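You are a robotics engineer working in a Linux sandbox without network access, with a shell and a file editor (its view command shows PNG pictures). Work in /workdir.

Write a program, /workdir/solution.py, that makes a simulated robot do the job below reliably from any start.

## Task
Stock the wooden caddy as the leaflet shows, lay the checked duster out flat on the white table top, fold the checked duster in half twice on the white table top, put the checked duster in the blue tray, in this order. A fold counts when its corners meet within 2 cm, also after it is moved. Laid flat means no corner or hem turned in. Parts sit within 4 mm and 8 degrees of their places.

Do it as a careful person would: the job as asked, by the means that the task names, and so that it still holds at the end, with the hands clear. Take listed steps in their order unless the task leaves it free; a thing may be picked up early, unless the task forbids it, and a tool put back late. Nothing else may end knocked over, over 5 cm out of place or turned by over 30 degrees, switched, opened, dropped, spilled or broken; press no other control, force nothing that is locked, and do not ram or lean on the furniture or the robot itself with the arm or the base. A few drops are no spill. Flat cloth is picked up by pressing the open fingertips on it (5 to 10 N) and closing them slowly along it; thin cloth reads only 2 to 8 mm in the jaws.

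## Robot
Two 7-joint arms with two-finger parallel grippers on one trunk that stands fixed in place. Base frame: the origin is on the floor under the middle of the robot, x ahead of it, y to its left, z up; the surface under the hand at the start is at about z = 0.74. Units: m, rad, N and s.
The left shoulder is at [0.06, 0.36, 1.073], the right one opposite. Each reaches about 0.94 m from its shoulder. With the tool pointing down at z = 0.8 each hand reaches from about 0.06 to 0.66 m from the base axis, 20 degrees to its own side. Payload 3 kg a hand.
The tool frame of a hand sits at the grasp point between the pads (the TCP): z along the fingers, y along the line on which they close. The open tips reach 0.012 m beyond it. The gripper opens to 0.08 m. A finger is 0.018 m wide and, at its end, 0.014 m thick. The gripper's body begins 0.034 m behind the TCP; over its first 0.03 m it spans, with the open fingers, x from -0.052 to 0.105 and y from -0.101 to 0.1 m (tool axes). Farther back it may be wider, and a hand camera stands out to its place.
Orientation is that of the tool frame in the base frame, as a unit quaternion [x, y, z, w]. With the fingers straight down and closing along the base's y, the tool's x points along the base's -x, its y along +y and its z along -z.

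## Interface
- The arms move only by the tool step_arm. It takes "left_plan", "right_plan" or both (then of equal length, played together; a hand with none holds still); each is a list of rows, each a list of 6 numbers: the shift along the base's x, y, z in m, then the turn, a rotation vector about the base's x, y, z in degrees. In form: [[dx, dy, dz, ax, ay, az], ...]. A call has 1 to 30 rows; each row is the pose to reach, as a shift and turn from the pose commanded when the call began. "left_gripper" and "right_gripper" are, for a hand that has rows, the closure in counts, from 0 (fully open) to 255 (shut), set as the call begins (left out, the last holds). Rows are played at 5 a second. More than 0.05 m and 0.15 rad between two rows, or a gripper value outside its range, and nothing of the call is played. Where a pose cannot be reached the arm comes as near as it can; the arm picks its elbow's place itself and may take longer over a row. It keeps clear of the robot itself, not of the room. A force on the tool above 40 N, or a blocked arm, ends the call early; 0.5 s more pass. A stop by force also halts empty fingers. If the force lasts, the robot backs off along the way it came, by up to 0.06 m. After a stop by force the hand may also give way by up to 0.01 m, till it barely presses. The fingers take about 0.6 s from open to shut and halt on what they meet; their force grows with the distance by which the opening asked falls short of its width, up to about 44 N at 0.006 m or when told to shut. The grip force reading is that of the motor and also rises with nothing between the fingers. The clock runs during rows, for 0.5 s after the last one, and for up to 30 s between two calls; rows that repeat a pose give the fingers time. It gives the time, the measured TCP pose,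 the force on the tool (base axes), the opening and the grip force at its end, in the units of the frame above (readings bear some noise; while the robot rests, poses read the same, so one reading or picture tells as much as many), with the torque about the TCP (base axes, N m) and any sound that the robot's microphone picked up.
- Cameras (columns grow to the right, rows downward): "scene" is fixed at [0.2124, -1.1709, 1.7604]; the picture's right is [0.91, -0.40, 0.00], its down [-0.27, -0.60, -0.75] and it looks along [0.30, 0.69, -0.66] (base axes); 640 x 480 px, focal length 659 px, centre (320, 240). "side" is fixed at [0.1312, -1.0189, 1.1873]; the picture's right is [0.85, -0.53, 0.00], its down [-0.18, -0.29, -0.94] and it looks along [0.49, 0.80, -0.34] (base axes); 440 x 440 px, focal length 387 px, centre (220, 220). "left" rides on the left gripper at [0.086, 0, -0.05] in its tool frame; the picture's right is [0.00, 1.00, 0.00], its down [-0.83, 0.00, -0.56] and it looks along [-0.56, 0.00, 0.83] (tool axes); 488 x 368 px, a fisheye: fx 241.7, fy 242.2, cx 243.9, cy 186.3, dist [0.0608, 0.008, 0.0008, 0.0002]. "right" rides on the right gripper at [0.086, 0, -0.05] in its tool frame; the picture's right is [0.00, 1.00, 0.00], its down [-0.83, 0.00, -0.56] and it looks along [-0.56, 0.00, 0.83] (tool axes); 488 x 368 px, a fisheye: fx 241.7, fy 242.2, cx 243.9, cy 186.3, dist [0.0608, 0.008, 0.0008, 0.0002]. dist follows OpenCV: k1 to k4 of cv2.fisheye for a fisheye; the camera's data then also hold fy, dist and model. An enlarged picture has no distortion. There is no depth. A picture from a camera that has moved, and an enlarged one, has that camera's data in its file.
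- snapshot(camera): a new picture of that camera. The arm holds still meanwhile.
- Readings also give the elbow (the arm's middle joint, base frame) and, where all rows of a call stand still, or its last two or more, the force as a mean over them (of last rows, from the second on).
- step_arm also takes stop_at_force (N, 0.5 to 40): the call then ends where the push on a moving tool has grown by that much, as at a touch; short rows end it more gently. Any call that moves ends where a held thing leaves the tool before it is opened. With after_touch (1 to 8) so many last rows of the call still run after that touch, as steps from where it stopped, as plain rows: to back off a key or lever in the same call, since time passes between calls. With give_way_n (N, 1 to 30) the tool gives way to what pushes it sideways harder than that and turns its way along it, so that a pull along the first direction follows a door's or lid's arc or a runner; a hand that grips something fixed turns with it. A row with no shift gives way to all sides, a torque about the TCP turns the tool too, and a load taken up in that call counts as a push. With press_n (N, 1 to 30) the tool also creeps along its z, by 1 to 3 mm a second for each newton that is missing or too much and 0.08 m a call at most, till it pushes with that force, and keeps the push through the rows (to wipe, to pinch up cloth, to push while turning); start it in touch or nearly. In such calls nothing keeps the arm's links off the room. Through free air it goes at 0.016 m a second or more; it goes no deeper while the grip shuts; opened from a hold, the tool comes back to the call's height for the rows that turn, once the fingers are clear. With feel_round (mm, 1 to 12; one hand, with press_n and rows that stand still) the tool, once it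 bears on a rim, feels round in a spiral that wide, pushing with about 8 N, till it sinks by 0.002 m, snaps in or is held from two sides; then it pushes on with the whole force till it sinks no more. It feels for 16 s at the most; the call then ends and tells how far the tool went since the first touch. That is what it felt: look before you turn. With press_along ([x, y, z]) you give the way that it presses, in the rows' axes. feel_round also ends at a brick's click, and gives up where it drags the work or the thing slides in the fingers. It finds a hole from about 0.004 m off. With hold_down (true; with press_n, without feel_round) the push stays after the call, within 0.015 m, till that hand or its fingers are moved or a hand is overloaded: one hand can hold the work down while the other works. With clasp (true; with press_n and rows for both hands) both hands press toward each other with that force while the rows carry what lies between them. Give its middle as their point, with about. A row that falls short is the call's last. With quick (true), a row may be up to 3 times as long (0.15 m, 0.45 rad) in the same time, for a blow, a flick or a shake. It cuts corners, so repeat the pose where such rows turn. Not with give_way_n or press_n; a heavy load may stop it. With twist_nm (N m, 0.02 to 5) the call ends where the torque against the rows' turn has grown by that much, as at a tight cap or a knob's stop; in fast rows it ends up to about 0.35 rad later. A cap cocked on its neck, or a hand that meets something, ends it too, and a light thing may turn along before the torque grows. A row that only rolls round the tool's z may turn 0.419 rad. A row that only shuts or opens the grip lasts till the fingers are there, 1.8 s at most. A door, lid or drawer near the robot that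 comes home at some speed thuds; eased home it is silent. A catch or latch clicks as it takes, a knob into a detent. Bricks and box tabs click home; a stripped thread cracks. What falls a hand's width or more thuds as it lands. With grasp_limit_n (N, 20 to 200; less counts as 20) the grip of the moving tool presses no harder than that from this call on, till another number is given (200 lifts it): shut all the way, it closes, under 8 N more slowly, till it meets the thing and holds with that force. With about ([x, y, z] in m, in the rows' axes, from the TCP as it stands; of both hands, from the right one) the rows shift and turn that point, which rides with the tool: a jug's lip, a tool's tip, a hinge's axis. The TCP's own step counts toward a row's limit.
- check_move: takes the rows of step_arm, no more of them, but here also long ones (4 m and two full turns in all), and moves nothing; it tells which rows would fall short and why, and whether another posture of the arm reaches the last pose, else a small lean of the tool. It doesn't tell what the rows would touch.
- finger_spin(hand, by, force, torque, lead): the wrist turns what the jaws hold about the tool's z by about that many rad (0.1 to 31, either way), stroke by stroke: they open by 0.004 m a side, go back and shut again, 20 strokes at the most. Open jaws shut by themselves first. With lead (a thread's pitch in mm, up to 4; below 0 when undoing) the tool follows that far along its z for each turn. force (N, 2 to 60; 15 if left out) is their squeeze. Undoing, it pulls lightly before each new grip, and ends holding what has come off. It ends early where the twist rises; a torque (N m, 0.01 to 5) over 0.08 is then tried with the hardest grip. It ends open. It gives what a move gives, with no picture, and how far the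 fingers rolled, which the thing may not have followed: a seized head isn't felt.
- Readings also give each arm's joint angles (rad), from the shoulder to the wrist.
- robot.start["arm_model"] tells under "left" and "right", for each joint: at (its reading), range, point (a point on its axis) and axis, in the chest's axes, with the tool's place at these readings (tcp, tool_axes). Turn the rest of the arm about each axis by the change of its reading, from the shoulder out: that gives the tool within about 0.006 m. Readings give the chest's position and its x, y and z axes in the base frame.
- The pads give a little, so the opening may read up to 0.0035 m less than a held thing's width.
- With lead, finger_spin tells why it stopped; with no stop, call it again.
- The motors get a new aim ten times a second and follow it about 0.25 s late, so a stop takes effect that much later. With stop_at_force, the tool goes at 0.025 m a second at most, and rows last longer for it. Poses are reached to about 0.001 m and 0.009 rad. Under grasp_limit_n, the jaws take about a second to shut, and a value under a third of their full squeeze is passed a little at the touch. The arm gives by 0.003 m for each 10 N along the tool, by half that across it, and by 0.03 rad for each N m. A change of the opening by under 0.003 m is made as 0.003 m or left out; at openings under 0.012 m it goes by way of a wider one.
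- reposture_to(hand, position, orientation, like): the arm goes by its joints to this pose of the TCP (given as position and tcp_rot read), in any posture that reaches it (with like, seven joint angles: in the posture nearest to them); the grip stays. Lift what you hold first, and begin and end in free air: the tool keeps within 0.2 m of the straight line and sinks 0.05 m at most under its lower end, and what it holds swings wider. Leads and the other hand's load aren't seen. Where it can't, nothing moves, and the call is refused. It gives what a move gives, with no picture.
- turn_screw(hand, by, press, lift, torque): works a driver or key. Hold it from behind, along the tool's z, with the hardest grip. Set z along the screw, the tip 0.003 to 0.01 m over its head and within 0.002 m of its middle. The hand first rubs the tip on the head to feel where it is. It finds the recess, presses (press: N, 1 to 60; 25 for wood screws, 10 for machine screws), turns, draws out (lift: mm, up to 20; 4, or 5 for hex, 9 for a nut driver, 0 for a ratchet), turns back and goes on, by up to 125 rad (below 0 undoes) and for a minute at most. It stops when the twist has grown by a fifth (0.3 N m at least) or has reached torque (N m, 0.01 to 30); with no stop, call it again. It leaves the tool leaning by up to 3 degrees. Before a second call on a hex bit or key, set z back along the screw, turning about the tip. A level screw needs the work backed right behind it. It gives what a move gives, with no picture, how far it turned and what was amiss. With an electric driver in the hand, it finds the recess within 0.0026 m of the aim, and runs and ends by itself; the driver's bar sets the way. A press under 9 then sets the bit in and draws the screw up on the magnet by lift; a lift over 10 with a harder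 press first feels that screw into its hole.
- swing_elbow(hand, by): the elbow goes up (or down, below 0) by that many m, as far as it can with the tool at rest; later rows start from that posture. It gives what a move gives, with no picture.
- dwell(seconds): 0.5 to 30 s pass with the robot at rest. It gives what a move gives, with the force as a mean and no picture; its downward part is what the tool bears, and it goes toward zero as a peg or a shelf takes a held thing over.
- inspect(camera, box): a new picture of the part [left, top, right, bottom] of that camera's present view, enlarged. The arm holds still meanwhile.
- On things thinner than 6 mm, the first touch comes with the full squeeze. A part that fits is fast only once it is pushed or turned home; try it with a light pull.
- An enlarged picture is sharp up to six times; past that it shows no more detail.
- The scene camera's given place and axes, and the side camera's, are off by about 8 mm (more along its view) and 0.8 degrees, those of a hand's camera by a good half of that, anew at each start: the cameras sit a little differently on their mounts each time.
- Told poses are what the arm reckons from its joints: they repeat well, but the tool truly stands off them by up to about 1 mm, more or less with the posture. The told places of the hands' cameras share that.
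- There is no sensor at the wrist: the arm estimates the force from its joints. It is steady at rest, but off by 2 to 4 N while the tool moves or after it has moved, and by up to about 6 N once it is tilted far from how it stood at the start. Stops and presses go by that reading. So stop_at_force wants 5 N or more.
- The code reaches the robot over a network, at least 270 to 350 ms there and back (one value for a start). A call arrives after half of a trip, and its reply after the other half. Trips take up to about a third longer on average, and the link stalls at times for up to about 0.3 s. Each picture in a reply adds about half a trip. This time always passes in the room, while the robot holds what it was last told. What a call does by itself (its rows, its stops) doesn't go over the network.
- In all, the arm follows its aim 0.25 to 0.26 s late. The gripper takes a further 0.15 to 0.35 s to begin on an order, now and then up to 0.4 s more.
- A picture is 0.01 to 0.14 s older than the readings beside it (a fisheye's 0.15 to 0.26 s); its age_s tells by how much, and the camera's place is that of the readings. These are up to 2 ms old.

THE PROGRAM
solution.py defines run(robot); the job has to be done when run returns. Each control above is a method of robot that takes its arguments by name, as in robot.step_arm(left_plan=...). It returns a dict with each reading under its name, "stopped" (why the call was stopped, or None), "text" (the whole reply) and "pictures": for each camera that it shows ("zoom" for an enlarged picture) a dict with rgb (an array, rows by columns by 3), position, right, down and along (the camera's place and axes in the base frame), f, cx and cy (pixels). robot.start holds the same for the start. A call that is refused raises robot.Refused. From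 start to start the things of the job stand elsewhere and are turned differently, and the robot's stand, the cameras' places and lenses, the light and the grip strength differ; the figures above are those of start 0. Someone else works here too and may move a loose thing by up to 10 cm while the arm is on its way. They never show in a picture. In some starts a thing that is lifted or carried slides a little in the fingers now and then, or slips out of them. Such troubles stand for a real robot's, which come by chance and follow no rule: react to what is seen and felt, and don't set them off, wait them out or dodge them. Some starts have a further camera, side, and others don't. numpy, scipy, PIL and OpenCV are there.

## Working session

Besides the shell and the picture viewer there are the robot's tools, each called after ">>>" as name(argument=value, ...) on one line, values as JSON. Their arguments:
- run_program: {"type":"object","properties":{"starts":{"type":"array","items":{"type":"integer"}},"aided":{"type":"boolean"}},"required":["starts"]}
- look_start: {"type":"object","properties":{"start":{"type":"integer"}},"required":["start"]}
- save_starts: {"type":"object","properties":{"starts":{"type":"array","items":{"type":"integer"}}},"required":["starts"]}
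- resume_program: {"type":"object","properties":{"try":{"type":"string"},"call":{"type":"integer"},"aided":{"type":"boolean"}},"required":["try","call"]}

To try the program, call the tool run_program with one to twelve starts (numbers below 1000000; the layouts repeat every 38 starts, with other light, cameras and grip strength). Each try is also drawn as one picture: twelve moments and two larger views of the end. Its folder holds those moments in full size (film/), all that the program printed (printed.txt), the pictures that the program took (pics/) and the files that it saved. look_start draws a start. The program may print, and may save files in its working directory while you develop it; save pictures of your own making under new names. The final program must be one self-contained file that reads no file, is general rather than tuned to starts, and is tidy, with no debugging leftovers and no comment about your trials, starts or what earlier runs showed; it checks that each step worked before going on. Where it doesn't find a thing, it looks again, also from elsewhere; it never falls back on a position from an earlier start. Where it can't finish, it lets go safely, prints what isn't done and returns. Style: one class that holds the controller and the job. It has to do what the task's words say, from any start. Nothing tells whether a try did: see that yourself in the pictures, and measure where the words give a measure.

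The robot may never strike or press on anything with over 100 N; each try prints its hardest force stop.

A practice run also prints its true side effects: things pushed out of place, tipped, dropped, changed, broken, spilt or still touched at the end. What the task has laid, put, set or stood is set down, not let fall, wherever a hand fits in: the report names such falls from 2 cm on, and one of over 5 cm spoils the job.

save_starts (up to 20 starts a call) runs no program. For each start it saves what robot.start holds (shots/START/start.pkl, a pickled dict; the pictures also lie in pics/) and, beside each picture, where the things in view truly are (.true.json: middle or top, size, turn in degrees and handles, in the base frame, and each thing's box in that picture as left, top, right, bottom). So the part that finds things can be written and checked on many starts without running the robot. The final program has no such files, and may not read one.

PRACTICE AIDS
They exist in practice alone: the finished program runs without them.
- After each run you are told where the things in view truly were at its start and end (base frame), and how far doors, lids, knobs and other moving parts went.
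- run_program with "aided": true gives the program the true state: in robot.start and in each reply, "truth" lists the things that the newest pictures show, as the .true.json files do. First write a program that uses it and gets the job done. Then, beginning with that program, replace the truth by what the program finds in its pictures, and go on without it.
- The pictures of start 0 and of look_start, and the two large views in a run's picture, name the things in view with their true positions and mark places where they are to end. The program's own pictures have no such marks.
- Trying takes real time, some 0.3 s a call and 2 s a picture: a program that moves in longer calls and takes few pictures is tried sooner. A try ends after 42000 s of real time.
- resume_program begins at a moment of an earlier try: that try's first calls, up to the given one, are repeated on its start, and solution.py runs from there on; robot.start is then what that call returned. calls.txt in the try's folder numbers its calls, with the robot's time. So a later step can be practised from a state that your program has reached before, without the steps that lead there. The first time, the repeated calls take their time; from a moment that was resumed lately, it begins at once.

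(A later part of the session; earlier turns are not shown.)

```bash
cd /workdir && cat src/d_see.py src/h_cloth.py
```

```text
    # ------------------------------------------------------------ seeing

    def view_of(self, picture, camera):
        """A white-balanced picture with its camera's data, the robot's own parts blanked out as NaN."""
        image = picture["rgb"].astype(np.float32)
        if camera not in self.gains:
            pixels = image[::4, ::4].reshape(-1, 3)
            pale = pixels[(pixels.min(1) > 0.72 * pixels.max(1)) & (pixels.max(1) < 250)]
            self.gains[camera] = 170 / np.median(pale[pale[:, 0] >= np.percentile(pale[:, 0], 35)], 0)
        told = rigid(np.transpose([picture[axis] for axis in ("right", "down", "along")]), picture["position"])
        view = {"camera": camera, "told": told, "frame": told, "tool": self.pose(camera) if camera in HANDS else None,
                "focal": np.array([picture["f"], picture.get("fy", picture["f"])]),
                "centre": np.array([picture["cx"], picture["cy"]]) - 0.5, "dist": picture.get("dist"),
                "image": image * self.gains[camera]}
        view["whole"] = view["image"].copy()
        self.remount(view)
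        rows, columns = image.shape[:2]
        lines = sight_lines(view, np.stack(np.meshgrid(np.arange(1.5, columns, 4), np.arange(1.5, rows, 4)), -1))
        hidden = np.zeros(lines.shape[:2], bool)
        for hand in HANDS:
            centres, radii = self.idle_body(hand)
            offsets, radii = centres[0] - view["frame"][:3, 3], 1.15 * radii + 0.003
            apart = length(offsets) > np.maximum(1.2 * radii, 0.06)
            widths = np.sqrt(1 - (radii[apart] / length(offsets[apart])) ** 2)
            hidden |= (lines @ unit(offsets[apart]).T > widths).any(-1)
        hidden = cv2.resize(hidden.astype(np.uint8), (columns, rows), interpolation=cv2.INTER_NEAREST)
        blank = ndimage.binary_dilation(ndimage.binary_erosion(image.max(-1) == 0, iterations=2), iterations=6)
        view["image"][(hidden > 0) | blank] = np.nan
        return view

    def remount(self, view):
        """Set a hand camera's view to where that camera is known to sit."""
        if view["tool"] is not None:
            view["frame"] = view["tool"] @ self.mount[view["camera"]] @ np.linalg.inv(view["tool"]) @ view["told"]

    def look(self, camera):
        """A new view from a camera."""
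        return self.view_of(self.order("snapshot", camera=camera)["pictures"][camera], camera)

    def enlarge(self, view, point, reach):
        """A new, enlarged view of what lies within reach of a point in a hand camera's last view."""
        half = reach * view["focal"][0] / length(point - view["frame"][:3, 3])
        box = np.clip(project(view, point) + [[-half], [half]], 0, view["image"].shape[1::-1])
        reply = self.order("inspect", camera=view["camera"], box=np.round(box).astype(int).ravel().tolist())
        return self.view_of(reply["pictures"]["zoom"], view["camera"])

    def viewpoints(self, hand, target, height, yaw=None, slant=0.3):
        """Choices of poses whose camera, height above a point, sees it from about slant off the vertical."""
        outward = bearing(target[:2] - self.arms[hand]["points"][0, :2])
        wanted = self.table[2] if yaw is None else yaw
        choices = []
        for turn, extra, tilt in grid([0, -0.4, 0.4, -0.8, 0.8], [0, 0.15, 0.3, 0.45], [0, 0.25, 0.5]):
            ahead = heading(wanted + turn)
            eye = at_height(target[:2] - height * np.tan(slant + extra) * ahead, TABLE_Z + height)
            pose = camera_pose(eye, wanted + turn, tilt * heading(outward) + (slant + extra - 0.45) * ahead)
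            choices.append((abs(turn) + 3 * extra + 3 * tilt, [pose]))
        return choices

    def look_at(self, target, height, hands=HANDS, margin=0.025, **how):
        """A view of a point of the table from the hand camera that gets there best, or None."""
        plans = [self.plan({hand: self.viewpoints(hand, target, height, **how)}, margin=margin) for hand in hands]
        costs = [plan[hand]["cost"] + length(target[:2] - self.arms[hand]["points"][0, :2]) if plan else np.inf
                 for hand, plan in zip(hands, plans)]
        if not np.isfinite(min(costs)):
            return None
        self.take_up(plans[np.argmin(costs)])
        return self.look(hands[np.argmin(costs)])

    @staticmethod
    def track_features(views, centre):
        """The pixels (views x features, NaN if lost) of small features of the things about a centre."""
        step, level = 0.001, TABLE_Z + 0.025
        raster = level_grid(centre, 0.26, step, level)
        pictures, valid = [], []
        for view in views:
            grey = np.log(sample(view, raster)[..., 1] + 15)
            seen = np.isfinite(grey)
            grey = np.where(seen, grey, np.nanmean(grey))
            detail = cv2.GaussianBlur(grey, (0, 0), 1.0) - cv2.GaussianBlur(grey, (0, 0), 8.0)
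            pictures.append(np.clip(128 + 110 * detail, 0, 255).astype(np.uint8))
            valid.append(ndimage.minimum_filter(seen, 25, mode="constant").astype(np.uint8))
        first = cv2.goodFeaturesToTrack(pictures[0], 250, 0.02, 8, mask=valid[0], blockSize=9)
        if first is None:
            raise RuntimeError("the camera shows nothing to take its bearings by")
        tracks = [first[:, 0]]
        for picture, seen in zip(pictures[1:], valid[1:]):
            there, found, _ = cv2.calcOpticalFlowPyrLK(pictures[0], picture, first, None, winSize=(15, 15), maxLevel=3)
            back, _, _ = cv2.calcOpticalFlowPyrLK(picture, pictures[0], there, None, winSize=(15, 15), maxLevel=3)
            good = (found[:, 0] > 0) & (length(back - first)[:, 0] < 0.3)
            good &= ndimage.map_coordinates(seen, there[:, 0, ::-1].T, order=0) > 0
            tracks.append(np.where(good[:, None], there[:, 0], np.nan))
        tracks = np.array(tracks)
        tracks = tracks[:, np.isfinite(tracks[..., 0]).sum(0) >= 3]
        return np.array([project(view, at_height(raster[0, 0, :2] + step * track, level))
                         for view, track in zip(views, tracks)])

    def fit_mount(self, hand, views, pixels):
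        """Shift and turn a hand's camera till its sight lines to each feature meet. Gives their median miss."""
        seen = np.isfinite(pixels[..., 0])

        def misses(change):
            turn = Rotation.from_rotvec(change[3:]).as_matrix()
            self.mount[hand] = rigid(turn, change[:3] + CAMERA_SEAT - turn @ CAMERA_SEAT)
            for view in views:
                self.remount(view)
            lines = np.array([sight_lines(view, np.nan_to_num(row)) for view, row in zip(views, pixels)])
            eyes = np.array([view["frame"][:3, 3] for view in views])[:, None, :, None]
            across = (np.eye(3) - lines[..., None] * lines[..., None, :]) * seen[..., None, None]
            points = np.linalg.solve(across.sum(0) + 1e-9 * np.eye(3), (across @ eyes).sum(0))
            return (across @ unit((points - eyes)[..., 0])[..., None])[..., 0][seen]

        best = least_squares(lambda change: np.r_[misses(change).ravel(), 0.2 * change], np.zeros(6),
                             loss="cauchy", f_scale=0.001, x_scale=0.005, diff_step=None, max_nfev=30)
        return np.median(length(misses(best.x)))

    def calibrate(self, hand, centre):
        """Learn how a hand's camera sits on its mount, by turning it over the things about a centre."""
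        ahead = unit(centre - self.arms[hand]["points"][0, :2])
        views = []
        for k, (turn, pitch, roll) in enumerate(((0.0, -0.15, 0.0), (0.0, -0.6, 0.0), (-0.6, -0.2, 0.45),
                                                 (-1.5, 0.0, 0.15), (0.0, 0.3, 0.0), (0.6, -0.2, -0.45),
                                                 (1.5, 0.0, -0.15))):
            choices = []
            for share, back in grid([1.0, 0.8, 0.6, 0.4], [0.07, 0.1, 0.14]):
                eye = at_height(centre - back * ahead + 0.03 * min(k, 1) * heading(2.4 * k), TABLE_Z + 0.29)
                choices.append((10 * back - 3 * share, [camera_pose(eye, bearing(ahead) + share * turn,
                                                                    share * (pitch * ahead + roll * leftward(ahead)))]))
            plan = self.plan({hand: choices}, margin=0.045)
            if plan is not None:
                self.take_up(plan)
                views.append(self.look(hand))
        self.saved[hand] = (views, centre)
        if len(views) < 4 or self.fit_mount(hand, views, self.track_features(views, centre)) > 0.004:
            self.mount[hand] = np.eye(4)
            return False
        return True

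    @staticmethod
    def fit_outline(views, feature, corners, places, step, finest=0.005):
        """The place at which a flat shape stands out best from its surroundings in a feature.

        The search begins at places, about step apart. Gives the place and each side's contrast.
        """
        images = [feature(view["image"]) for view in views]
        sides = np.roll(corners, -1, 0) - corners
        edge = corners[:, None] + np.linspace(0.05, 0.95, 12)[:, None] * sides[:, None]
        inward = unit(np.roll(sides, -1, 0))[:, None]

        def contrast(places, blur):
            inner, outer = (to_base(places[:, None, None], edge + way * blur * inward) for way in (1, -1))
            steps = np.array([sample(view, inner, image) - sample(view, outer, image)
                              for view, image in zip(views, images)])
            return np.nansum(np.clip(steps / 0.4, -1, 1), (0, 3)) / (np.isfinite(steps).sum((0, 3)) + 4)

        return best_place(contrast, places, step, finest, length(corners[:, :2]).max())

    def find_table(self, views, finest):
        """Find the table as the largest light area. Tells whether its edges bear that out."""
        step = 0.01
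        raster = level_grid((0.7, 0.0), 1.5, step, TABLE_Z)
        light = [np.clip(4 * (lightness(sample(view, raster)) - 4.4), -2, 1) for view in views]
        votes = np.nan_to_num(np.fmin.reduce(light), nan=0.1).astype(np.float32)
        middle, size = (len(raster) - 1) / 2, tuple(np.round(2 * TABLE_HALF / step).astype(int).tolist())
        guesses = []
        for yaw in np.arange(-0.9, 0.9, 0.03):
            turned = cv2.warpAffine(votes, cv2.getRotationMatrix2D((middle, middle), np.degrees(yaw), 1), votes.shape)
            _, score, _, spot = cv2.minMaxLoc(cv2.blur(turned, size), np.uint8(length(raster - raster.mean((0, 1))) < 0.7))
            guesses.append((score, *to_base((0.7, 0.0, yaw), step * (np.array(spot) - middle)), yaw))
        places = max(guesses)[1:] + grid(*[np.linspace(-0.06, 0.06, 7)] * 3)
        top = at_height(rectangle(TABLE_HALF), TABLE_Z)
        self.table, contrast = self.fit_outline(views, lightness, top, places, 0.03, finest)
        self.contrast = contrast
        return max(contrast[0], contrast[2]) > 0.15 and contrast[1] + contrast[3] > 0.5

    @staticmethod
    def leaflet_card():
        """The corners of the leaflet's leaning card, in the frame of its foot."""
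        return at_height(rectangle((LEAFLET_SETBACK / 2, LEAFLET_HALF_WIDTH)) + [LEAFLET_SETBACK / 2, 0],
                         TABLE_Z + LEAFLET_HEIGHT * np.array([1, 0, 0, 1]))

    def find_leaflet(self, views):
        """Find the leaflet; if it is not made out, all the back of the table is avoided."""
        places = self.on_table(np.arange(0.04, 0.18, 0.015), np.arange(-0.5, 0.5, 0.015), np.arange(-0.3, 0.31, 0.075))
        place, contrast = self.fit_outline(views, lightness, self.leaflet_card(), places, 0.012)
        self.contrast = contrast
        self.leaflet = place if contrast.sum() > 0.5 else None

    def find_tray(self, views):
        """Find the tray by its rim. Tells whether it was seen."""
        rim = at_height(rectangle(TRAY_HALF), TABLE_Z + TRAY_HEIGHT)
        places = self.on_table(np.arange(-0.27, 0.28, 0.03), np.arange(-0.6, 0.61, 0.03), np.arange(-1.5, 1.6, 0.2))
        place, contrast = self.fit_outline(views, blueness, rim, places, 0.03)
        self.contrast = contrast
        if contrast.sum() > 1:
            self.tray = place
        return contrast.sum() > 1

    def on_table(self, depths, widths, yaws):
        """A raster of places given in the table's frame, in the base frame."""
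        return to_base(self.table, grid(depths, widths, yaws)) + [0, 0, self.table[2]]

    def busiest_spot(self, hand, views):
        """The spot in easy reach of a hand about which the views show the most coloured detail."""
        raster = level_grid(self.table, 0.75, 0.005, TABLE_Z + 0.02)
        local = to_local(self.table, raster)
        inside = (np.abs(local) < TABLE_HALF - 0.03).all(-1) & (local[..., 0] < 0.05)
        detail = []
        for view in views:
            picture = sample(view, raster)
            warmth = np.maximum(picture[..., 0] - picture[..., 2], 0)
            detail.append(np.nan_to_num(np.hypot(*np.gradient(warmth)), nan=-1.0))
        busy = ndimage.gaussian_filter(np.clip(np.max(detail, 0), 0, 30) * inside, 14)
        distance = length(raster[..., :2] - self.arms[hand]["points"][0, :2])
        ease = np.exp(-((distance - 0.52) / 0.2) ** 2) * (local[..., 1] < TABLE_HALF[1] - 0.3) * (local[..., 0] < -0.1)
        return raster[np.unravel_index(np.argmax(busy * ease), busy.shape)][:2]

    def survey(self, offset=0.0):
        """Views from above of the whole front of the table; an offset gives other viewpoints."""
        views = [self.look_at(to_base(self.table, [-0.12 + offset, along - abs(offset)]), 0.36, margin=0.04)
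                 for along in (-0.38, -0.05, 0.22, 0.48)]
        return [view for view in views if view is not None]

    def take_stock(self, views):
        """Find the tray, the caddy and the loose parts in views of the whole table."""
        self.find_tray(views)
        self.find_caddy(views, self.on_table(np.arange(-0.28, 0.2, 0.02), np.arange(-0.6, 0.6, 0.02),
                                             np.arange(0, 2 * np.pi, 0.2)))
        if self.tray is None or self.caddy is None:
            raise RuntimeError("the tray or the caddy was not found")
        self.fit_caddy(min(views, key=lambda view: length(view["frame"][:2, 3] - self.caddy[:2])))
        self.find_heap(views)
        self.find_parts(views)

    def get_bearings(self):
        """Find the furniture, calibrate the hand cameras and find the things of the job."""
        views = [self.view_of(picture, camera) for camera, picture in self.robot.start["pictures"].items()]
        if not self.find_table(views, 0.02):
            raise RuntimeError("the table was not found")
        for hand in HANDS:
            self.park(hand)
        for hand in HANDS:
            self.calibrate(hand, self.busiest_spot(hand, [view for view in views if view["camera"] in HANDS]))
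        overview = self.saved["survey"] = self.survey()
        self.find_table(overview, 0.004)
        self.find_leaflet(overview + [self.look("scene")])
        self.take_stock(overview)

    # ------------------------------------------------------------ handling cloth

    def free_room(self, points):
        """How far points of the table lie from its edge and from the things on it."""
        raster = level_grid(self.table, 0.85, 0.005, TABLE_Z)[..., :2]
        things = [block(self.tray, TRAY_HALF, TABLE_Z), *self.obstacles()]
        room = np.min([(TABLE_HALF - np.abs(to_local(self.table, raster))).min(-1),
                       *(side_gap(thing, raster) for thing in things)], 0)
        return ndimage.map_coordinates(room, np.moveaxis((points - raster[0, 0]) / 0.005, -1, 0)[::-1], order=1, cval=-1)

    def strain(self, spots):
        """How far beyond easy reach rows of one or two spots lie, for the hands that suit them best."""
        beyond = [np.maximum(np.abs(length(spots[..., :2] - self.arms[hand]["points"][0, :2]) - 0.53) - 0.17, 0)
                  for hand in HANDS]
        if spots.shape[-2] == 1:
            return np.minimum(*beyond)[..., 0]
        return np.hypot(beyond[0], beyond[1][..., ::-1]).min(-1)

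    def reaching(self, hand, position, yaw, lean):
        """A tool pose that leans toward yaw by lean, tilted outward as far as the arm needs to reach it."""
        shoulder = self.arms[hand]["points"][0]
        for tilt in np.arange(0.0, 0.9, 0.06):
            pose = tool_pose(position, yaw, lean * heading(yaw) + tilt * unit(position[:2] - shoulder[:2]))
            hub, fingers = transform(pose, [0, 0, -0.207]) - shoulder, pose[:3, 2]
            if length(hub - 0.088 * unit(hub - fingers * (hub @ fingers))) < 0.695:
                break
        return pose

    def plan_pinches(self, hands, tracks, opening):
        """Plan for hands to come down on the first place of their tracks, follow them and rise from the last.

        A track's rows are x, y, yaw and z; the jaws close across the yaw.
        """
        choices = {}
        for hand, track in zip(hands, tracks):
            choices[hand] = []
            for flip, lean in grid([0.0, np.pi], [0.0, 0.2, -0.2, 0.4, -0.4, 0.6]):
                path = [tool_pose(track[0, [0, 1, 3]], track[0, 2] + flip, lean * heading(track[0, 2] + flip))]
                path += [self.reaching(hand, row[[0, 1, 3]], row[2] + flip, lean) for row in track[1:]]
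                choices[hand].append((2 * abs(lean), [shifted(path[0], HOVER), *path, shifted(path[-1], HOVER)]))
        return self.plan(choices, opening, 0.005)

    def pinch(self, plan, opening, press, least):
        """Pinch up cloth where a plan comes down. Tells whether each hand holds at least that thickness."""
        self.take_up(plan)
        self.move({hand: [way["path"][0], *(shifted(way["path"][1], up) for up in (0.014, 0.005, 0.0))]
                   for hand, way in plan.items()}, 0.025, opening=opening)
        self.bear_down(plan, 0.0, press)
        return min(map(self.opening, plan)) >= least

    def bear_down(self, hands, opening, press):
        """Press the fingertips on the cloth, work the jaws along it and ease off again."""
        push = {"press_n": press, "press_along": [0, 0, -1]}
        self.move({hand: [self.aim[hand]] for hand in hands}, settle=2, **push)
        self.set_jaws(hands, opening, grasp_limit_n=200, **push)
        self.move({hand: [shifted(self.aim[hand], 0.005 + GIVE * press)] for hand in hands}, settle=2)
        self.aim.update({hand: self.pose(hand) for hand in hands})

    def let_go(self, hands, opening):
        """Open the jaws and rise from the cloth."""
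        self.set_jaws(hands, opening)
        self.move({hand: [shifted(self.aim[hand], HOVER)] for hand in hands}, 0.025)

    @staticmethod
    def lay_track(hold, end, hang, drag, floor=TABLE_Z, clear=0.015):
        """Rows of x, y, yaw and z along which cloth is lifted at hold till it hangs, and drawn out flat to end."""
        top, travel = floor + PINCH_Z + hang + clear, hang + drag
        lifted, start = to_base(hold, [-0.25 * hang, 0.0, hold[2]]), to_base(end, [-travel, 0.0, end[2]])
        slope = [(0.0, hang - 0.015), (0.58 * hang, 0.68 * hang), (0.9 * hang + 0.35 * drag, 0.3 * hang), (travel, 0.008)]
        return np.array([[*hold, TABLE_Z + PINCH_Z + 0.004], *([*place, top] for place in np.linspace(lifted, start, 5)),
                         *([*to_base(start, [ahead, 0.0, end[2]]), floor + PINCH_Z + up] for ahead, up in slope)])

    def plan_lay(self, holds, pinches, hang, width, drag, next_spots, opening):
        """Plan to lift cloth and draw it out flat where there is most room.

        holds are the places to choose from for the lift: each faces the way the cloth is to be drawn, and
        pinches (rows of x, y, yaw) are given in its frame. So are next_spots, which are to end in easy reach.
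        """
        ends = self.on_table(np.arange(-0.33, 0.25, 0.02), np.arange(-0.6, 0.6, 0.02), np.radians(np.arange(0, 360, 10)))
        ends = ends[self.strain(to_base(ends[:, None], pinches)) < 0.17]
        lying, swept = (self.free_room(to_base(ends[:, None], grid(np.linspace(-back, 0.03, 7), np.linspace(-0.5, 0.5, 7) * width))).min(1)
                        for back in (hang, hang + drag))
        cost = 2 * np.exp(-lying / 0.025) + np.exp(-swept / 0.03) + 100 * self.strain(to_base(ends[:, None], next_spots)) ** 2
        options = []
        for hold, hands in itertools.product(holds, itertools.permutations(HANDS, len(pinches))):
            def tracks(rows):
                return [np.c_[to_base(rows[:, :3], pinch[:2]), rows[:, 2] + pinch[2], rows[:, 3]] for pinch in pinches]
            start = self.plan_pinches(hands, tracks(self.lay_track(hold, hold, hang, drag)[:1]), opening)
            if start is None:
                continue
            facing = bearing(pinches[hands.index("left"), :2]) - np.pi / 2 if len(hands) == 2 else -hold[2]
            turn = wrap(ends[:, 2] + facing) - wrap(hold[2] + facing)
            total = cost + 0.15 * np.abs(turn) + sum(way["cost"] for way in start.values())
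            total += (len(hands) - 1) * 2 * np.maximum(np.abs(wrap(ends[:, 2] + facing)) - 1.0, 0) ** 2
            for hand, pinch in zip(hands, pinches):
                for back, easy in ((0.0, 0.74), (hang + drag, 0.8 - 0.3 * hang)):
                    reach = length(to_base(ends, pinch[:2] - [back, 0]) - self.arms[hand]["points"][0, :2])
                    total += 40 * np.maximum(reach - easy, 0.38 - reach).clip(0) ** 2
            for _ in range(6):
                best = total.argmin()
                options.append((total[best], hands, hold, np.array([*ends[best, :2], hold[2] + turn[best]])))
                total[length(ends[:, :2] - ends[best, :2]) + 0.15 * np.abs(turn - turn[best]) < 0.07] = np.inf
        for price, hands, hold, end in sorted(options, key=lambda option: option[0]):
            plan = self.plan_pinches(hands, tracks(self.lay_track(hold, end, hang, drag)), opening)
            print("  lay", round(price, 2), hands, hold, end, plan and [way["index"] for way in plan.values()])
            if plan is not None:
                return plan, end
        raise RuntimeError("the hands cannot get at the duster")

    def draw_out(self, plan, opening):
        """Lift the pinched cloth, lay it down as planned and let go."""
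        self.move({hand: way["path"][2:7] for hand, way in plan.items()}, 0.03, settle=2)
        self.note_hang()
        self.move({hand: way["path"][7:-1] for hand, way in plan.items()}, 0.02)
        self.let_go(plan, opening)
```

```bash
cd /workdir && cat src/e_parts.py src/f_stock.py
```

```text
    # ------------------------------------------------------------ seeing the caddy and its parts

    def caddy_obstacles(self, without=None):
        """The caddy and the parts as obstacles; till the caddy is found, the whole table counts as that high."""
        if self.caddy is None:
            return [block(self.table, TABLE_HALF, POST_Z)]
        return [block(self.caddy, BOARD_HALF, BOARD_Z),
                block([*to_base(self.caddy, POST_XY), 0.0], (0, 0), POST_Z, POST_RADIUS),
                *(block([*to_base(self.caddy, part.spot)[:2], 0.0], (0, 0), PEG_Z, PEG_RADIUS)
                  for part in STOCK if part.shape is SPOOL),
                *(block_of(part) for part in self.loose + self.in_caddy() if part is not without),
                *([] if self.heap is None else [self.heap])]

    def in_caddy(self):
        """The parts that are seated, with their spots in the base frame."""
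        return [part._replace(spot=to_base(self.caddy, part.spot)) for part in self.seated]

    def find_caddy(self, views, places):
        """Find the caddy by its pattern of colours, searching from places. Tells whether it was seen."""
        marks = {"amber": [at_height(grid([-0.06, 0.0, 0.06], [-0.118, -0.06, 0.005, 0.063, 0.118]), BOARD_Z)]}
        for part in STOCK[:-3]:
            z = part.spot[2] + part.shape.height if part in self.seated else (part.spot[2] + BOARD_Z) / 2
            marks.setdefault(part.colour, []).append(circle([*part.spot[:2], z], 0.016 if part.shape.bore else 0.006, 6))
        layers = [(view, tint(view["image"], colour), np.vstack(points))
                  for colour, points in marks.items() for view in views if colour != "white"]

        def likeness(places, _):
            found = np.hstack([sample(view, to_base(places[:, None], points), image) for view, image, points in layers])
            return np.nansum(found, 1, keepdims=True) / np.maximum(np.isfinite(found).sum(1, keepdims=True), 35)

        place, marks = best_place(likeness, places, 0.016, 0.003, BOARD_HALF[1])
        self.contrast = marks
        if marks[0] > 0.5:
            self.caddy = place
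        return marks[0] > 0.5

    def fit_caddy(self, view):
        """The caddy's exact pose in a view, or None if it is not seen about where it stood."""
        outline = along_sides(at_height(rectangle(BOARD_HALF), BOARD_Z))
        strokes = [np.stack([outline[:-4], outline[4:]], 1), rim([*POST_XY, POST_Z], POST_RADIUS - 0.0025, 20)]
        for part in STOCK:
            if part.shape is SPOOL:
                strokes.append(rim(part.spot, DISC_RADIUS))
            if part.shape is POT:
                strokes += [rim([*part.spot[:2], BOARD_Z], HOLE_RADIUS), rim([DOT_X, part.spot[1], BOARD_Z], DOT_RADIUS)]
        start = upright([*self.caddy[:2], 0.0], self.caddy[2])
        pose, share = fit_edges(view, np.vstack(strokes), start, (0.005, 0.005, 0, 0, 0, 0.05))
        self.share = share
        if share < 0.35:
            return None
        self.caddy = np.array([*pose[:2, 3], bearing(pose[:2, 0])])
        return pose

    def find_heap(self, views):
        """Find the crumpled duster, as the largest patch of reddish checks, and keep it as an obstacle."""
        spots = level_grid(self.table, 0.78, 0.004, TABLE_Z + 0.02)
        votes = []
        for view in views:
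            vote = sample(view, spots, reddish(view["image"]) * ~self.on_leaflet(view))
            votes.append(np.where(unit(view["frame"][:3, 3] - spots)[..., 2] > 0.65, vote - 0.4, np.nan))
        checks = (np.nansum(votes, 0) > 0) & within(self.table, TABLE_HALF, spots) & ~within(self.caddy, BOARD_HALF, spots)
        patches, count = ndimage.label(ndimage.binary_closing(checks, iterations=2))
        if count:
            patch = patches == 1 + np.bincount(patches.ravel())[1:].argmax()
            middle, sides, turn = cv2.minAreaRect(np.float32(spots[patch, :2]))
            self.heap = block([*middle, np.radians(turn)], np.array(sides) / 2 - 0.03, HEAP_Z, 0.035)

    def accounted_for(self, view, colour):
        """The pixels of a view where things already known may show a colour."""
        hulls = [hull_of(part) for part in self.loose + self.in_caddy() if colour in (part.colour, "white")]
        for part in STOCK:
            if part.colour == colour and part.shape is not ROLL:
                radius = DISC_RADIUS if part.shape is SPOOL else HOLE_RADIUS
                hulls.append(circle(to_base(self.caddy, [*part.spot[:2], BOARD_Z]), radius + 0.002))
            if part[:2] == (colour, POT):
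                hulls.append(circle(to_base(self.caddy, [DOT_X, part.spot[1], BOARD_Z]), DOT_RADIUS + 0.002))
        if colour == "amber":
            hulls += [hull_of_block(wood) for wood in self.caddy_obstacles()[:6]]
        if colour == "blue":
            hulls.append(hull_of_block(block(self.tray, TRAY_HALF, TABLE_Z + TRAY_HEIGHT), 0.005))
        if colour in ("red", "white") and self.heap is not None:
            hulls.append(hull_of_block(self.heap))
        beyond_table = colour in ("blue", "white") and ~within(self.table, TABLE_HALF - 0.006, ground(view))
        return covered(view, hulls) | beyond_table

    def on_leaflet(self, view):
        """The pixels of a view that the leaflet takes up."""
        return covered(view, [] if self.leaflet is None else [to_base(self.leaflet, along_sides(self.leaflet_card()))])

    def part_marks(self, view, raster, colour, shape):
        """How well a view bears out that a part's top lies at each point of a 2 mm raster; NaN if it cannot tell."""
        share = tint(view["image"], colour) * (colour == "white" or ~self.accounted_for(view, colour))
        layers = np.dstack([share, view["image"].max(-1), self.on_leaflet(view)])
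        share, value, on_card = np.moveaxis(np.nan_to_num(sample(view, raster, layers), nan=-1.0), -1, 0)
        usable = (value >= 0) & (unit(view["frame"][:3, 3] - raster)[..., 2] > 0.55)
        if self.leaflet is not None:
            usable &= (on_card <= 0) | (to_local(self.leaflet, raster)[..., 0] < 0.01)
        radius, bore = shape.radius / 0.002, shape.bore / 0.002
        face = (bore + 1 if bore else -1, radius - 1)
        light = np.maximum(ring_mean(value, *face), 1)
        if colour == "white":
            beyond = np.clip((ring_mean(value, radius + 1, radius + 3) / light - 0.8) / 0.3, 0, 1)
        else:
            beyond = ring_mean(share, radius + 1, radius + 3)
        if shape is SPOOL:
            middle = np.clip(1.5 * ring_mean(value, -1, bore - 1) / light - 0.6, 0, 1)
        else:
            middle = ring_mean(share, -1, bore - 1) if bore else np.abs(ring_mean(value, -1, 2) / light - 1)
        usable = ring_mean(np.float32(usable), -1, radius + 2) > 0.98
        usable &= within(self.table, TABLE_HALF - 0.005, raster) & ~within(self.caddy, BOARD_HALF, raster)
        return np.where(usable, ring_mean(share, *face) - 0.6 * beyond - 1.2 * middle, np.nan)

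    def find_parts(self, views):
        """Bring the list of standing parts up to date, as far as views show the table."""
        eyes = np.array([view["frame"][:3, 3] for view in views])
        reach = 1.4 * (eyes[:, 2:] - TABLE_Z) + 0.02
        low = np.clip((to_local(self.table, eyes) - reach).min(0), -TABLE_HALF - 0.05, TABLE_HALF - 0.1)
        high = np.clip((to_local(self.table, eyes) + reach).max(0), low + 0.1, TABLE_HALF + 0.03)
        spots = to_base(self.table, np.stack(np.meshgrid(*map(np.arange, low, high, (0.002, 0.002))), -1))
        for colour, shape in dict.fromkeys(part[:2] for part in STOCK):
            before = [part for part in self.loose if part[:2] == (colour, shape) and stands(part)]
            self.loose = [part for part in self.loose if part[:2] != (colour, shape) or not stands(part)]
            wanted = self.missing(colour, shape)
            if wanted <= 0:
                continue
            raster = at_height(spots, TABLE_Z + shape.height)
            marks = np.array([self.part_marks(view, raster, colour, shape) for view in views])
            weights = length(eyes[:, None, None] - raster) ** -6 * np.isfinite(marks)
            marks, seen = np.nansum(marks * weights, 0) / (weights.sum(0) + 1e-9), spots[weights.any(0)]
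            found = []
            while len(found) < wanted and marks.max() > 0.6:
                peak = np.unravel_index(marks.argmax(), marks.shape)
                pose, _ = self.fit_part(views[weights[(..., *peak)].argmax()], shape,
                                        upright(at_height(spots[peak], TABLE_Z)), (0.003, 0.003, 0, 0, 0, 0))
                self.marks = getattr(self, "marks", []) + [round(float(marks.max()), 2)]
                found.append(Part(colour, shape, pose[:3, 3]))
                marks[length(spots - spots[peak]) < 1.8 * shape.radius] = 0
            found += [part for part in before if (length(seen - part.spot[:2]) < 0.008).sum() < 45
                      and all(length(part.spot - new.spot) > 0.03 for new in found)]
            self.loose += found[:wanted]

    def missing(self, colour, shape):
        """How many parts of a sort are neither seated nor known to be anywhere else."""
        wanted, known = ([part[:2] for part in parts].count((colour, shape)) for parts in (STOCK, self.seated + self.loose))
        return wanted - known

    @staticmethod
    def fit_part(view, shape, pose, freedom, reaches=(4, 2.5, 2)):
        """The exact pose of a part whose foot is about at pose, and how well its edges bear that out."""
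        eye = transform(np.linalg.inv(pose), view["frame"][:3, 3])
        foot = rim([0, 0, shape.rims[0][1]], shape.rims[0][0], 90)
        strokes = [foot[unit(foot[:, 0, :2]) @ eye[:2] > shape.radius + 0.3 * length(eye[:2])],
                   rim([0, 0, shape.height], shape.radius, 60)]
        strokes += [rim([0, 0, shape.height], shape.bore, 20)] if shape.bore else []
        return fit_edges(view, np.vstack(strokes), pose, freedom, reaches)

    def stray_signs(self, view, colour, scale):
        """From 0 to 1 for each pixel: whether it shows a thing of a colour that is not accounted for.

        scale is the size in pixels of a spool's ridges, by which a white spool is told from the table.
        """
        image, known = view["image"], self.accounted_for(view, colour)
        signs = np.nan_to_num(tint(image, colour))
        if colour == "amber":
            known &= covered(view, map(hull_of, self.loose + self.in_caddy())) | (image[..., 2] > 0.38 * image[..., 0])
        if colour == "white":
            grey = np.log(view["whole"].mean(-1) + 20)
            detail = np.abs(cv2.GaussianBlur(grey, (0, 0), 0.2 * scale) - cv2.GaussianBlur(grey, (0, 0), 0.5 * scale))
            neutral = np.ptp(image, axis=-1) < 0.16 * image.max(-1) + 6
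            among_neutral = ndimage.minimum_filter(neutral & ~known, round(2 * scale) | 1)
            edges = np.uint8((detail > 0.02) & among_neutral)
            backdrop = covered(view, [to_base(place, along_sides(at_height(rectangle(half - 0.004), z)))
                                      for place, half, z in ((self.caddy, BOARD_HALF, BOARD_Z),
                                                             (self.tray, TRAY_HALF - 0.008, TABLE_Z))])
            disc = cv2.getStructuringElement(cv2.MORPH_ELLIPSE, (round(4 * scale) | 1,) * 2)
            signs = np.float32((cv2.morphologyEx(edges, cv2.MORPH_CLOSE, disc) > 0) | (backdrop & neutral))
        return signs * ~(known | ndimage.maximum_filter(self.on_leaflet(view), round(3 * scale)))

    def stray_spots(self, views, colour):
        """The likeliest spots of a thing of a colour that is not accounted for, the best first."""
        spots = level_grid(self.table, 0.78, 0.004, TABLE_Z + 0.028)
        signs = []
        for view in views:
            layers = np.dstack([self.stray_signs(view, colour, 3), view["image"][..., 0]])
            sign, seen = np.moveaxis(sample(view, spots, layers), -1, 0)
            signs.append(np.where(np.isfinite(seen) & (unit(view["frame"][:3, 3] - spots)[..., 2] > 0.6), sign, np.nan))
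        marks = ring_mean(np.nansum(signs, 0) / np.maximum(np.isfinite(signs).sum(0), 1), -1, 5)
        marks *= within(self.table, TABLE_HALF, spots)
        found = []
        while len(found) < 2 and marks.max() > 0.25:
            found.append(spots[np.unravel_index(marks.argmax(), marks.shape)])
            print("  stray spot", found[-1], marks.max())
            marks[length(spots - found[-1]) < 0.05] = 0
        return found

    def silhouette(self, view, colour, spot):
        """Per pixel of an enlarged view: 1 on the stray part about a spot, -1 off it, 0 where it cannot be told."""
        scale = 0.004 * view["focal"][0] / length(spot - view["frame"][:3, 3])
        signs = ndimage.binary_opening(self.stray_signs(view, colour, scale) > 0.5, iterations=round(0.6 * scale))
        blobs, count = ndimage.label(ndimage.maximum_filter(signs, round(5 * scale)))
        inside = np.zeros(signs.shape, np.uint8)
        if count:
            signs &= blobs == np.bincount(blobs[signs]).argmax()
            cv2.fillConvexPoly(inside, cv2.convexHull(cv2.findNonZero(np.uint8(signs))), 1)
        in_front = [hull_of_block(thing) for thing in self.caddy_obstacles()[1:]
                    if length(thing[:2] - view["frame"][:2, 3]) < length(spot[:2] - view["frame"][:2, 3])]
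        unsure = covered(view, in_front) | self.on_leaflet(view) | np.isnan(view["image"][..., 0])
        return np.where(inside, 1.0, np.where(unsure | self.accounted_for(view, colour), -0.05, -1.0))

    def fit_stray(self, views, step, spot):
        """The part, in any attitude, whose outline best fits what enlarged views show about a spot, or None."""
        layers = [cv2.resize(self.silhouette(view, step.colour, spot), None, fx=0.25, fy=0.25,
                             interpolation=cv2.INTER_AREA) for view in views]

        def parts(guesses):
            axis = unit(guesses[..., 3:])
            return Part(step.colour, step.shape, guesses[..., :3] - axis * step.shape.height / 2, axis)

        def likeness(guesses):
            total, hulls = np.zeros(len(guesses)), hull_of(parts(guesses), 0.0)
            for view, layer in zip(views, layers):
                for k, outline in enumerate(np.int32(4 * project(view, hulls) - 6)):
                    mask = cv2.fillConvexPoly(np.zeros(layer.shape, np.uint8), cv2.convexHull(outline), 1, shift=4)
                    total[k] += layer[mask > 0].sum()
            return total / max(sum(layer[layer > 0].sum() for layer in layers), 1)

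        chance = np.random.default_rng(0)
        axes = [(0, 0, 1), (0, 0, -1), *circle([0, 0, 0], 1, 12), *circle([0, 0, 1], 1, 6), *circle([0, 0, -1], 1, 6)]
        guesses = np.hstack([np.tile(spot, (len(axes), 1)), 0.03 * unit(axes)])
        for spread in np.geomspace(0.008, 0.0003, 30):
            trials = guesses[:, None] + spread * chance.normal(size=(len(guesses), 20, 6)) * (np.arange(20) > 0)[:, None]
< truncated lines 232-266 >
..._of(part, 0.0)[:, 2].min(), 0.05)
            for spin, short in grid(spins, gaps):
                low = pose_of(part) @ upright((0, 0, 0), spin) @ np.linalg.inv(held)
                if low[2, 2] < -0.5:
                    choices.append((150 * short + 3 * abs(low[2, 1]),
                                    [shifted(low, up) for up in (lift, short + 0.03, short)]))
        obstacles = [*self.obstacles(without), block(self.table, TABLE_HALF, TABLE_Z - 0.001)]
        return self.plan({hand: choices}, 2 * part.shape.radius + JAW_PLAY, 0.002, obstacles) if choices else None

    def plan_seating(self, hand, held, step):
        """Plan the way of a held part down into its seat."""
        gaps = (0.0, 0.006, 0.011, 0.015) if step.shape is ROLL else (0.0, 0.005)
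        return self.plan_handling(hand, held, [step._replace(spot=to_base(self.caddy, step.spot))], SPINS, gaps=gaps)

    def plan_standing(self, hand, held, step):
        """Plan the way of a held part down to stand on a free spot."""
        return self.plan_handling(hand, held, [step._replace(spot=self.free_spot())], SPINS, gaps=(0.0, 0.017))

    def plan_laying(self, hand, held, step):
        """Plan the way of a held part down to lie on a free spot, end on to the table's edge."""
        middle = self.free_spot() + [0, 0, step.shape.radius]
        parts = [step._replace(spot=middle - axis * step.shape.height / 2, axis=axis)
                 for axis in circle([0, 0, 0], 1, 24) if axis[:2] @ heading(self.table[2]) < -0.9]
        return self.plan_handling(hand, held, parts, (0.0, np.pi))

    def free_spot(self):
        """A spot of the table with room about it, in easy reach of both hands."""
        spots = self.on_table(np.arange(-0.26, 0.1, 0.02), np.arange(-0.5, 0.6, 0.02), [0.0])[:, :2]
        inland = 0.7 * (TABLE_HALF - np.abs(to_local(self.table, spots))).min(1)
        room = np.min([inland, *(side_gap(obstacle, spots) for obstacle in self.obstacles())], 0)
        strain = sum(np.maximum(np.abs(length(spots - self.arms[hand]["points"][0, :2]) - 0.55) - 0.1, 0) for hand in HANDS)
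        return at_height(spots[np.argmax(np.minimum(room, 0.15) - 0.3 * strain)], TABLE_Z)

    def plan_pick(self, part, step):
        """Plan to take a part so that it can be seated or, failing that, be set down for a better grip.

        Gives the plan, the part's pose in the tool frame, and the planner for putting it down.
        """
        shape, grips, picks = part.shape, [], {}
        if stands(part):
            ends = (self.plan_seating, self.plan_standing)
            for lean in (0.0, 0.25, -0.25, 0.38, 0.5, -0.5, 0.62, -0.62, 0.75):
                grips.append((2 * abs(lean), tool_pose([0, 0, shape.grip], 0.0, (lean, 0.0))))
        else:
            ends = (self.plan_standing, self.plan_laying)
            for lean in np.outer([0.0, 0.3, 0.6, 0.7, 0.8, 1.57, 2.35, 2.45, 2.55], [1, -1]).ravel()[1:]:
                along = shape.height / 2 + 0.6 * np.cos(lean) * (shape.grip - shape.height / 2)
                grips.append((abs(abs(lean) - np.arccos(np.clip(part.axis[2], -1, 1))),
                              tool_pose([0, 0, along], 0.0, (lean, 0.0))))
        versions = [part, flipped(part)] if shape.bore and not stands(part) else [part]
        for end in ends:
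            best, least = None, np.inf
            for key, ((cost, grip), hand) in enumerate(itertools.product(grips, HANDS)):
                cost, held = cost + length(part.spot[:2] - self.arms[hand]["points"][0, :2]), np.linalg.inv(grip)
                if cost < least and key not in picks:
                    picks[key] = self.plan_handling(hand, held, versions, SPINS, without=part)
                put = cost < least and picks[key] and end(hand, held, step)
                if put and cost + picks[key][hand]["cost"] + put[hand]["cost"] < least:
                    best, least = (picks[key], held, end), cost + picks[key][hand]["cost"] + put[hand]["cost"]
            if best:
                return best
        raise RuntimeError("no hand can get at it")

    def locate(self, step, mishap):
        """A loose part of the sort that a step needs. After a mishap it is sought about that spot first."""
        known = [part for part in self.loose if part[:2] == step[:2]]
        if known and mishap is None:
            return min(known, key=lambda part: (stands(part), length(part.spot - self.free_spot())))
        for offset in (None, 0.0, 0.06, -0.06) if mishap is not None else (0.0, 0.06, -0.06):
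            if offset is None:
                views = [view for view in [self.look_at(mishap, 0.3, slant=0.2)] if view is not None]
                for view in views:
                    self.follow_caddy(view)
            else:
                views = self.survey(offset)
                self.take_stock(views)
                self.loose = [part for part in self.loose if part[:2] != step[:2]]
            for spot in self.stray_spots(views, step.colour) if views else ():
                part = self.examine(step, spot)
                if part is not None:
                    self.loose = [other for other in self.loose if length(middle_of(other) - middle_of(part)) > 0.03]
                    self.loose.append(part)
                    self.find_parts(views)
                    return part
        raise RuntimeError("it was not found")

    def holds(self, hand, shape):
        """Whether the jaws stand as wide as a part."""
        return abs(self.opening(hand) - 2 * shape.radius + 0.003) < 0.0065

    def pick_part(self, part, plan, held, sure=False):
        """Take up a part as planned. Gives its pose in the tool frame, or None if it seems to have been moved."""
        (hand, way), = plan.items()
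        self.take_up(plan)
        if not sure:
            self.find_parts([self.look(hand)])
        shifts = [now.spot - part.spot for now in self.loose if now[:2] == part[:2]]
        if not shifts or length(shifts).min() > 0.005:
            return None
        top, near, low = (shifted(pose, level=min(shifts, key=length)) for pose in way["path"])
        self.move({hand: [top, near]}, opening=2 * part.shape.radius + JAW_PLAY)
        self.loose = [other for other in self.loose if length(middle_of(other) - middle_of(part)) > 0.012]
        if self.move({hand: [low]}, step=0.005, stop_at_force=8):
            raise RuntimeError("the fingers met something on the way down")
        self.set_jaws([hand], 0.0, grasp_limit_n=30)
        if not self.holds(hand, part.shape):
            self.release(hand, part.shape)
            raise RuntimeError("the fingers did not close on it")
        held = np.linalg.inv(self.pose(hand)) @ low @ held
        held[1, 3] = 0.0
        shell = [circle([0, 0, up], part.shape.radius - 0.007, 8) for up in (0.007, part.shape.height - 0.007)]
        self.load[hand] = np.insert(transform(held, np.vstack(shell)), 3, 0.009, 1)
        self.move({hand: [near, top]}, step=0.025)
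        return held

    def follow_caddy(self, view):
        """The caddy's exact pose in a view that shows it, also if it has been moved; else None."""
        pose = self.fit_caddy(view)
        if pose is None:
            nearby = self.caddy + grid(*[np.arange(-0.12, 0.13, 0.015)] * 2, np.arange(-0.75, 0.8, 0.15))
            pose = self.fit_caddy(view) if self.find_caddy([view], nearby) else None
        return pose

    def held_pose(self, view, shape, held):
        """The pose of a held part in the tool frame, as the camera of that hand sees it; it may have slid."""
        whole, expected = dict(view, image=view["whole"]), view["tool"] @ held
        steady, share = self.fit_part(whole, shape, expected, (0.002, 0.002, 0, 0, 0, 0))
        slid, slid_share = self.fit_part(whole, shape, expected, (0.004, 0.002, 0.004, 0, 0.1, 0), (14, 10, 6, 4, 2))
        print("  held", (np.linalg.inv(expected) @ steady)[:2, 3] * 1000, round(share, 2), (np.linalg.inv(expected) @ slid)[:3, 3] * 1000, np.degrees(slid[:2, 2]), round(slid_share, 2))
        return np.linalg.inv(view["tool"]) @ (slid if slid_share > max(share + 0.25, 0.55) else steady)

    def insert(self, hand, held, seat, mouth, short):
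        """Lower a held part through the mouth of its seat, feeling for it if need be. Tells whether it went in."""
        for _ in range(3):
            miss = at_height(seat, mouth + 0.004) - (self.pose(hand) @ held)[:3, 3]
            if length(miss[:2]) < 0.001 and abs(miss[2]) < 0.003:
                break
            self.move({hand: [shifted(self.aim[hand], up, miss) for up in (0.0, miss[2])]}, 0.025, settle=1)
        for again in (False, True):
            if again and (self.pose(hand) @ held)[2, 3] > mouth - 0.003:
                self.move({hand: [self.aim[hand]]}, settle=2, press_n=8, feel_round=4, press_along=[0, 0, -1])
            sink = (self.pose(hand) @ held)[2, 3] - seat[2] - short
            self.move({hand: [shifted(self.aim[hand], -sink)]}, 0.005, stop_at_force=7 + 7 * again)
            print("  left", ((self.pose(hand) @ held)[:3, 3] - seat) * 1000, short)
            if (self.pose(hand) @ held)[2, 3] < seat[2] + short + 0.005:
                return True
        return False

    def carry(self, hand, shape, plan):
        """Carry a held part to the start of a plan."""
        if plan is None:
            raise RuntimeError("the hand cannot put it there")
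        self.take_up(plan)
        if not self.holds(hand, shape):
            raise RuntimeError("it slipped from the fingers")

    def seat_part(self, hand, held, step):
        """Set a held part in its seat, let go, and see that it sits there."""
        for _ in range(4):
            plan, planned = self.plan_seating(hand, held, step), to_base(self.caddy, step.spot)
            self.carry(hand, step.shape, plan)
            view, before = self.look(hand), held
            self.note_held(view, held, step)
            caddy, held = self.follow_caddy(view), self.held_pose(view, step.shape, held)
            if caddy is None:
                self.take_stock(self.survey())
            elif length(transform(caddy, step.spot) - planned) < 0.008 and length(turn_between(before, held)) < 0.07:
                top, _, low = plan[hand]["path"]
                short = max((low @ before)[2, 3] - step.spot[2], 0.0)
                if self.insert(hand, held, transform(caddy, step.spot), step.shape.mouth, short):
                    break
                self.move({hand: [shifted(self.aim[hand], top[2, 3] - self.aim[hand][2, 3])]}, 0.02)
        else:
            raise RuntimeError("it would not go into its seat")
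        self.release(hand, step.shape)
        if not self.sits(self.look(hand), step):
            raise RuntimeError("it does not sit in its place")

    def sits(self, view, step):
        """Whether a view shows the top of a step's part just where it belongs."""
        self.follow_caddy(view)
        shape, seat = step.shape, upright(to_base(self.caddy, step.spot))
        strokes = np.vstack([rim([0, 0, shape.height], radius) for radius in (shape.radius, shape.bore) if radius])
        pose, share = fit_edges(view, strokes, seat, (0.002, 0.002, 0, 0, 0, 0))
        face = transform(pose, circle([0, 0, shape.height], shape.radius - 0.004))
        filled = np.nan_to_num(sample(view, face, tint(view["whole"], step.colour))).mean()
        print("  sits", (pose - seat)[:2, 3] * 1000, share, filled)
        return share > 0.28 and filled > 0.7 and length((pose - seat)[:2, 3]) < 0.0035

    def set_down(self, hand, held, step, planner):
        """Set a held part down on the table, where the planner finds room."""
        plan = planner(hand, held, step)
        self.carry(hand, step.shape, plan)
        _, near, low = plan[hand]["path"]
        self.move({hand: [near, shifted(low, 0.012)]}, 0.025)
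        self.move({hand: [shifted(low, -0.002)]}, 0.004, stop_at_force=6)
        self.release(hand, step.shape)
        rest = low @ held
        self.loose.append(step._replace(spot=rest[:3, 3], axis=rest[:3, 2]))

    def release(self, hand, shape):
        """Let go of a part and rise clear of it."""
        self.set_jaws([hand], 2 * shape.radius + JAW_PLAY)
        self.load[hand] = np.empty((0, 4))
        self.rise(hand)

    def rise(self, hand):
        """Take a hand straight up till it is over all the things on the table."""
        if self.aim[hand][2, 3] < CARRY_Z + 0.03:
            self.move({hand: [shifted(self.aim[hand], CARRY_Z + 0.04 - self.aim[hand][2, 3])]}, 0.03)

    def stock_part(self, step):
        """Bring a part into its seat: regrip it where need be, and seek it again after a mishap."""
        mishap, doubted = None, np.zeros(3)
        for _ in range(12):
            part, hand = self.locate(step, mishap), None
            if part.axis[2] > 0.99 and length(part.spot - to_base(self.caddy, step.spot)) < 0.004:
                self.loose = [other for other in self.loose if other is not part]
                break
            plan, held, end = self.plan_pick(part, step)
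            (hand,), mishap = plan, None
            print("  plan", hand, end.__name__, np.degrees(np.arccos(-held[2, 2])))
            try:
                held = self.pick_part(part, plan, held, sure=length(part.spot - doubted) < 0.005)
                if held is None:
                    doubted = part.spot
                    self.loose = [other for other in self.loose if length(other.spot - part.spot) > 0.003]
                    mishap = part.spot if self.missing(*step[:2]) > 0 else None
                elif step.shape is POT and stands(part) and self.opening(hand) < 2 * POT.rims[0][0] + 0.0005:
                    self.turn_over(hand, part)
                elif end == self.plan_seating:
                    self.seat_part(hand, held, step)
                    break
                else:
                    self.set_down(hand, held, step, end)
            except RuntimeError as trouble:
                print(f"Trouble with the {step.colour} {step.shape.name}: {trouble}")
                self.note_trouble(step)
                if len(self.load[hand]) and self.holds(hand, step.shape):
                    self.rise(hand)
                    self.set_down(hand, held, step, self.plan_standing if end == self.plan_seating else end)
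                else:
                    self.load[hand], mishap = np.empty((0, 4)), self.aim[hand][:3, 3]
                    self.rise(hand)
                    self.set_jaws([hand], FULL_OPEN)
        else:
            raise RuntimeError("it kept going astray")
        self.seated.append(step)

    def turn_over(self, hand, part):
        """Put back a pot whose slim end has shown that it stands on its lid, so that it can be turned."""
        self.move({hand: [shifted(self.aim[hand], TABLE_Z + POT.grip + 0.012 - self.aim[hand][2, 3])]}, 0.025)
        self.move({hand: [shifted(self.aim[hand], -0.014)]}, 0.004, stop_at_force=6)
        self.release(hand, POT)
        self.loose.append(flipped(part))
```

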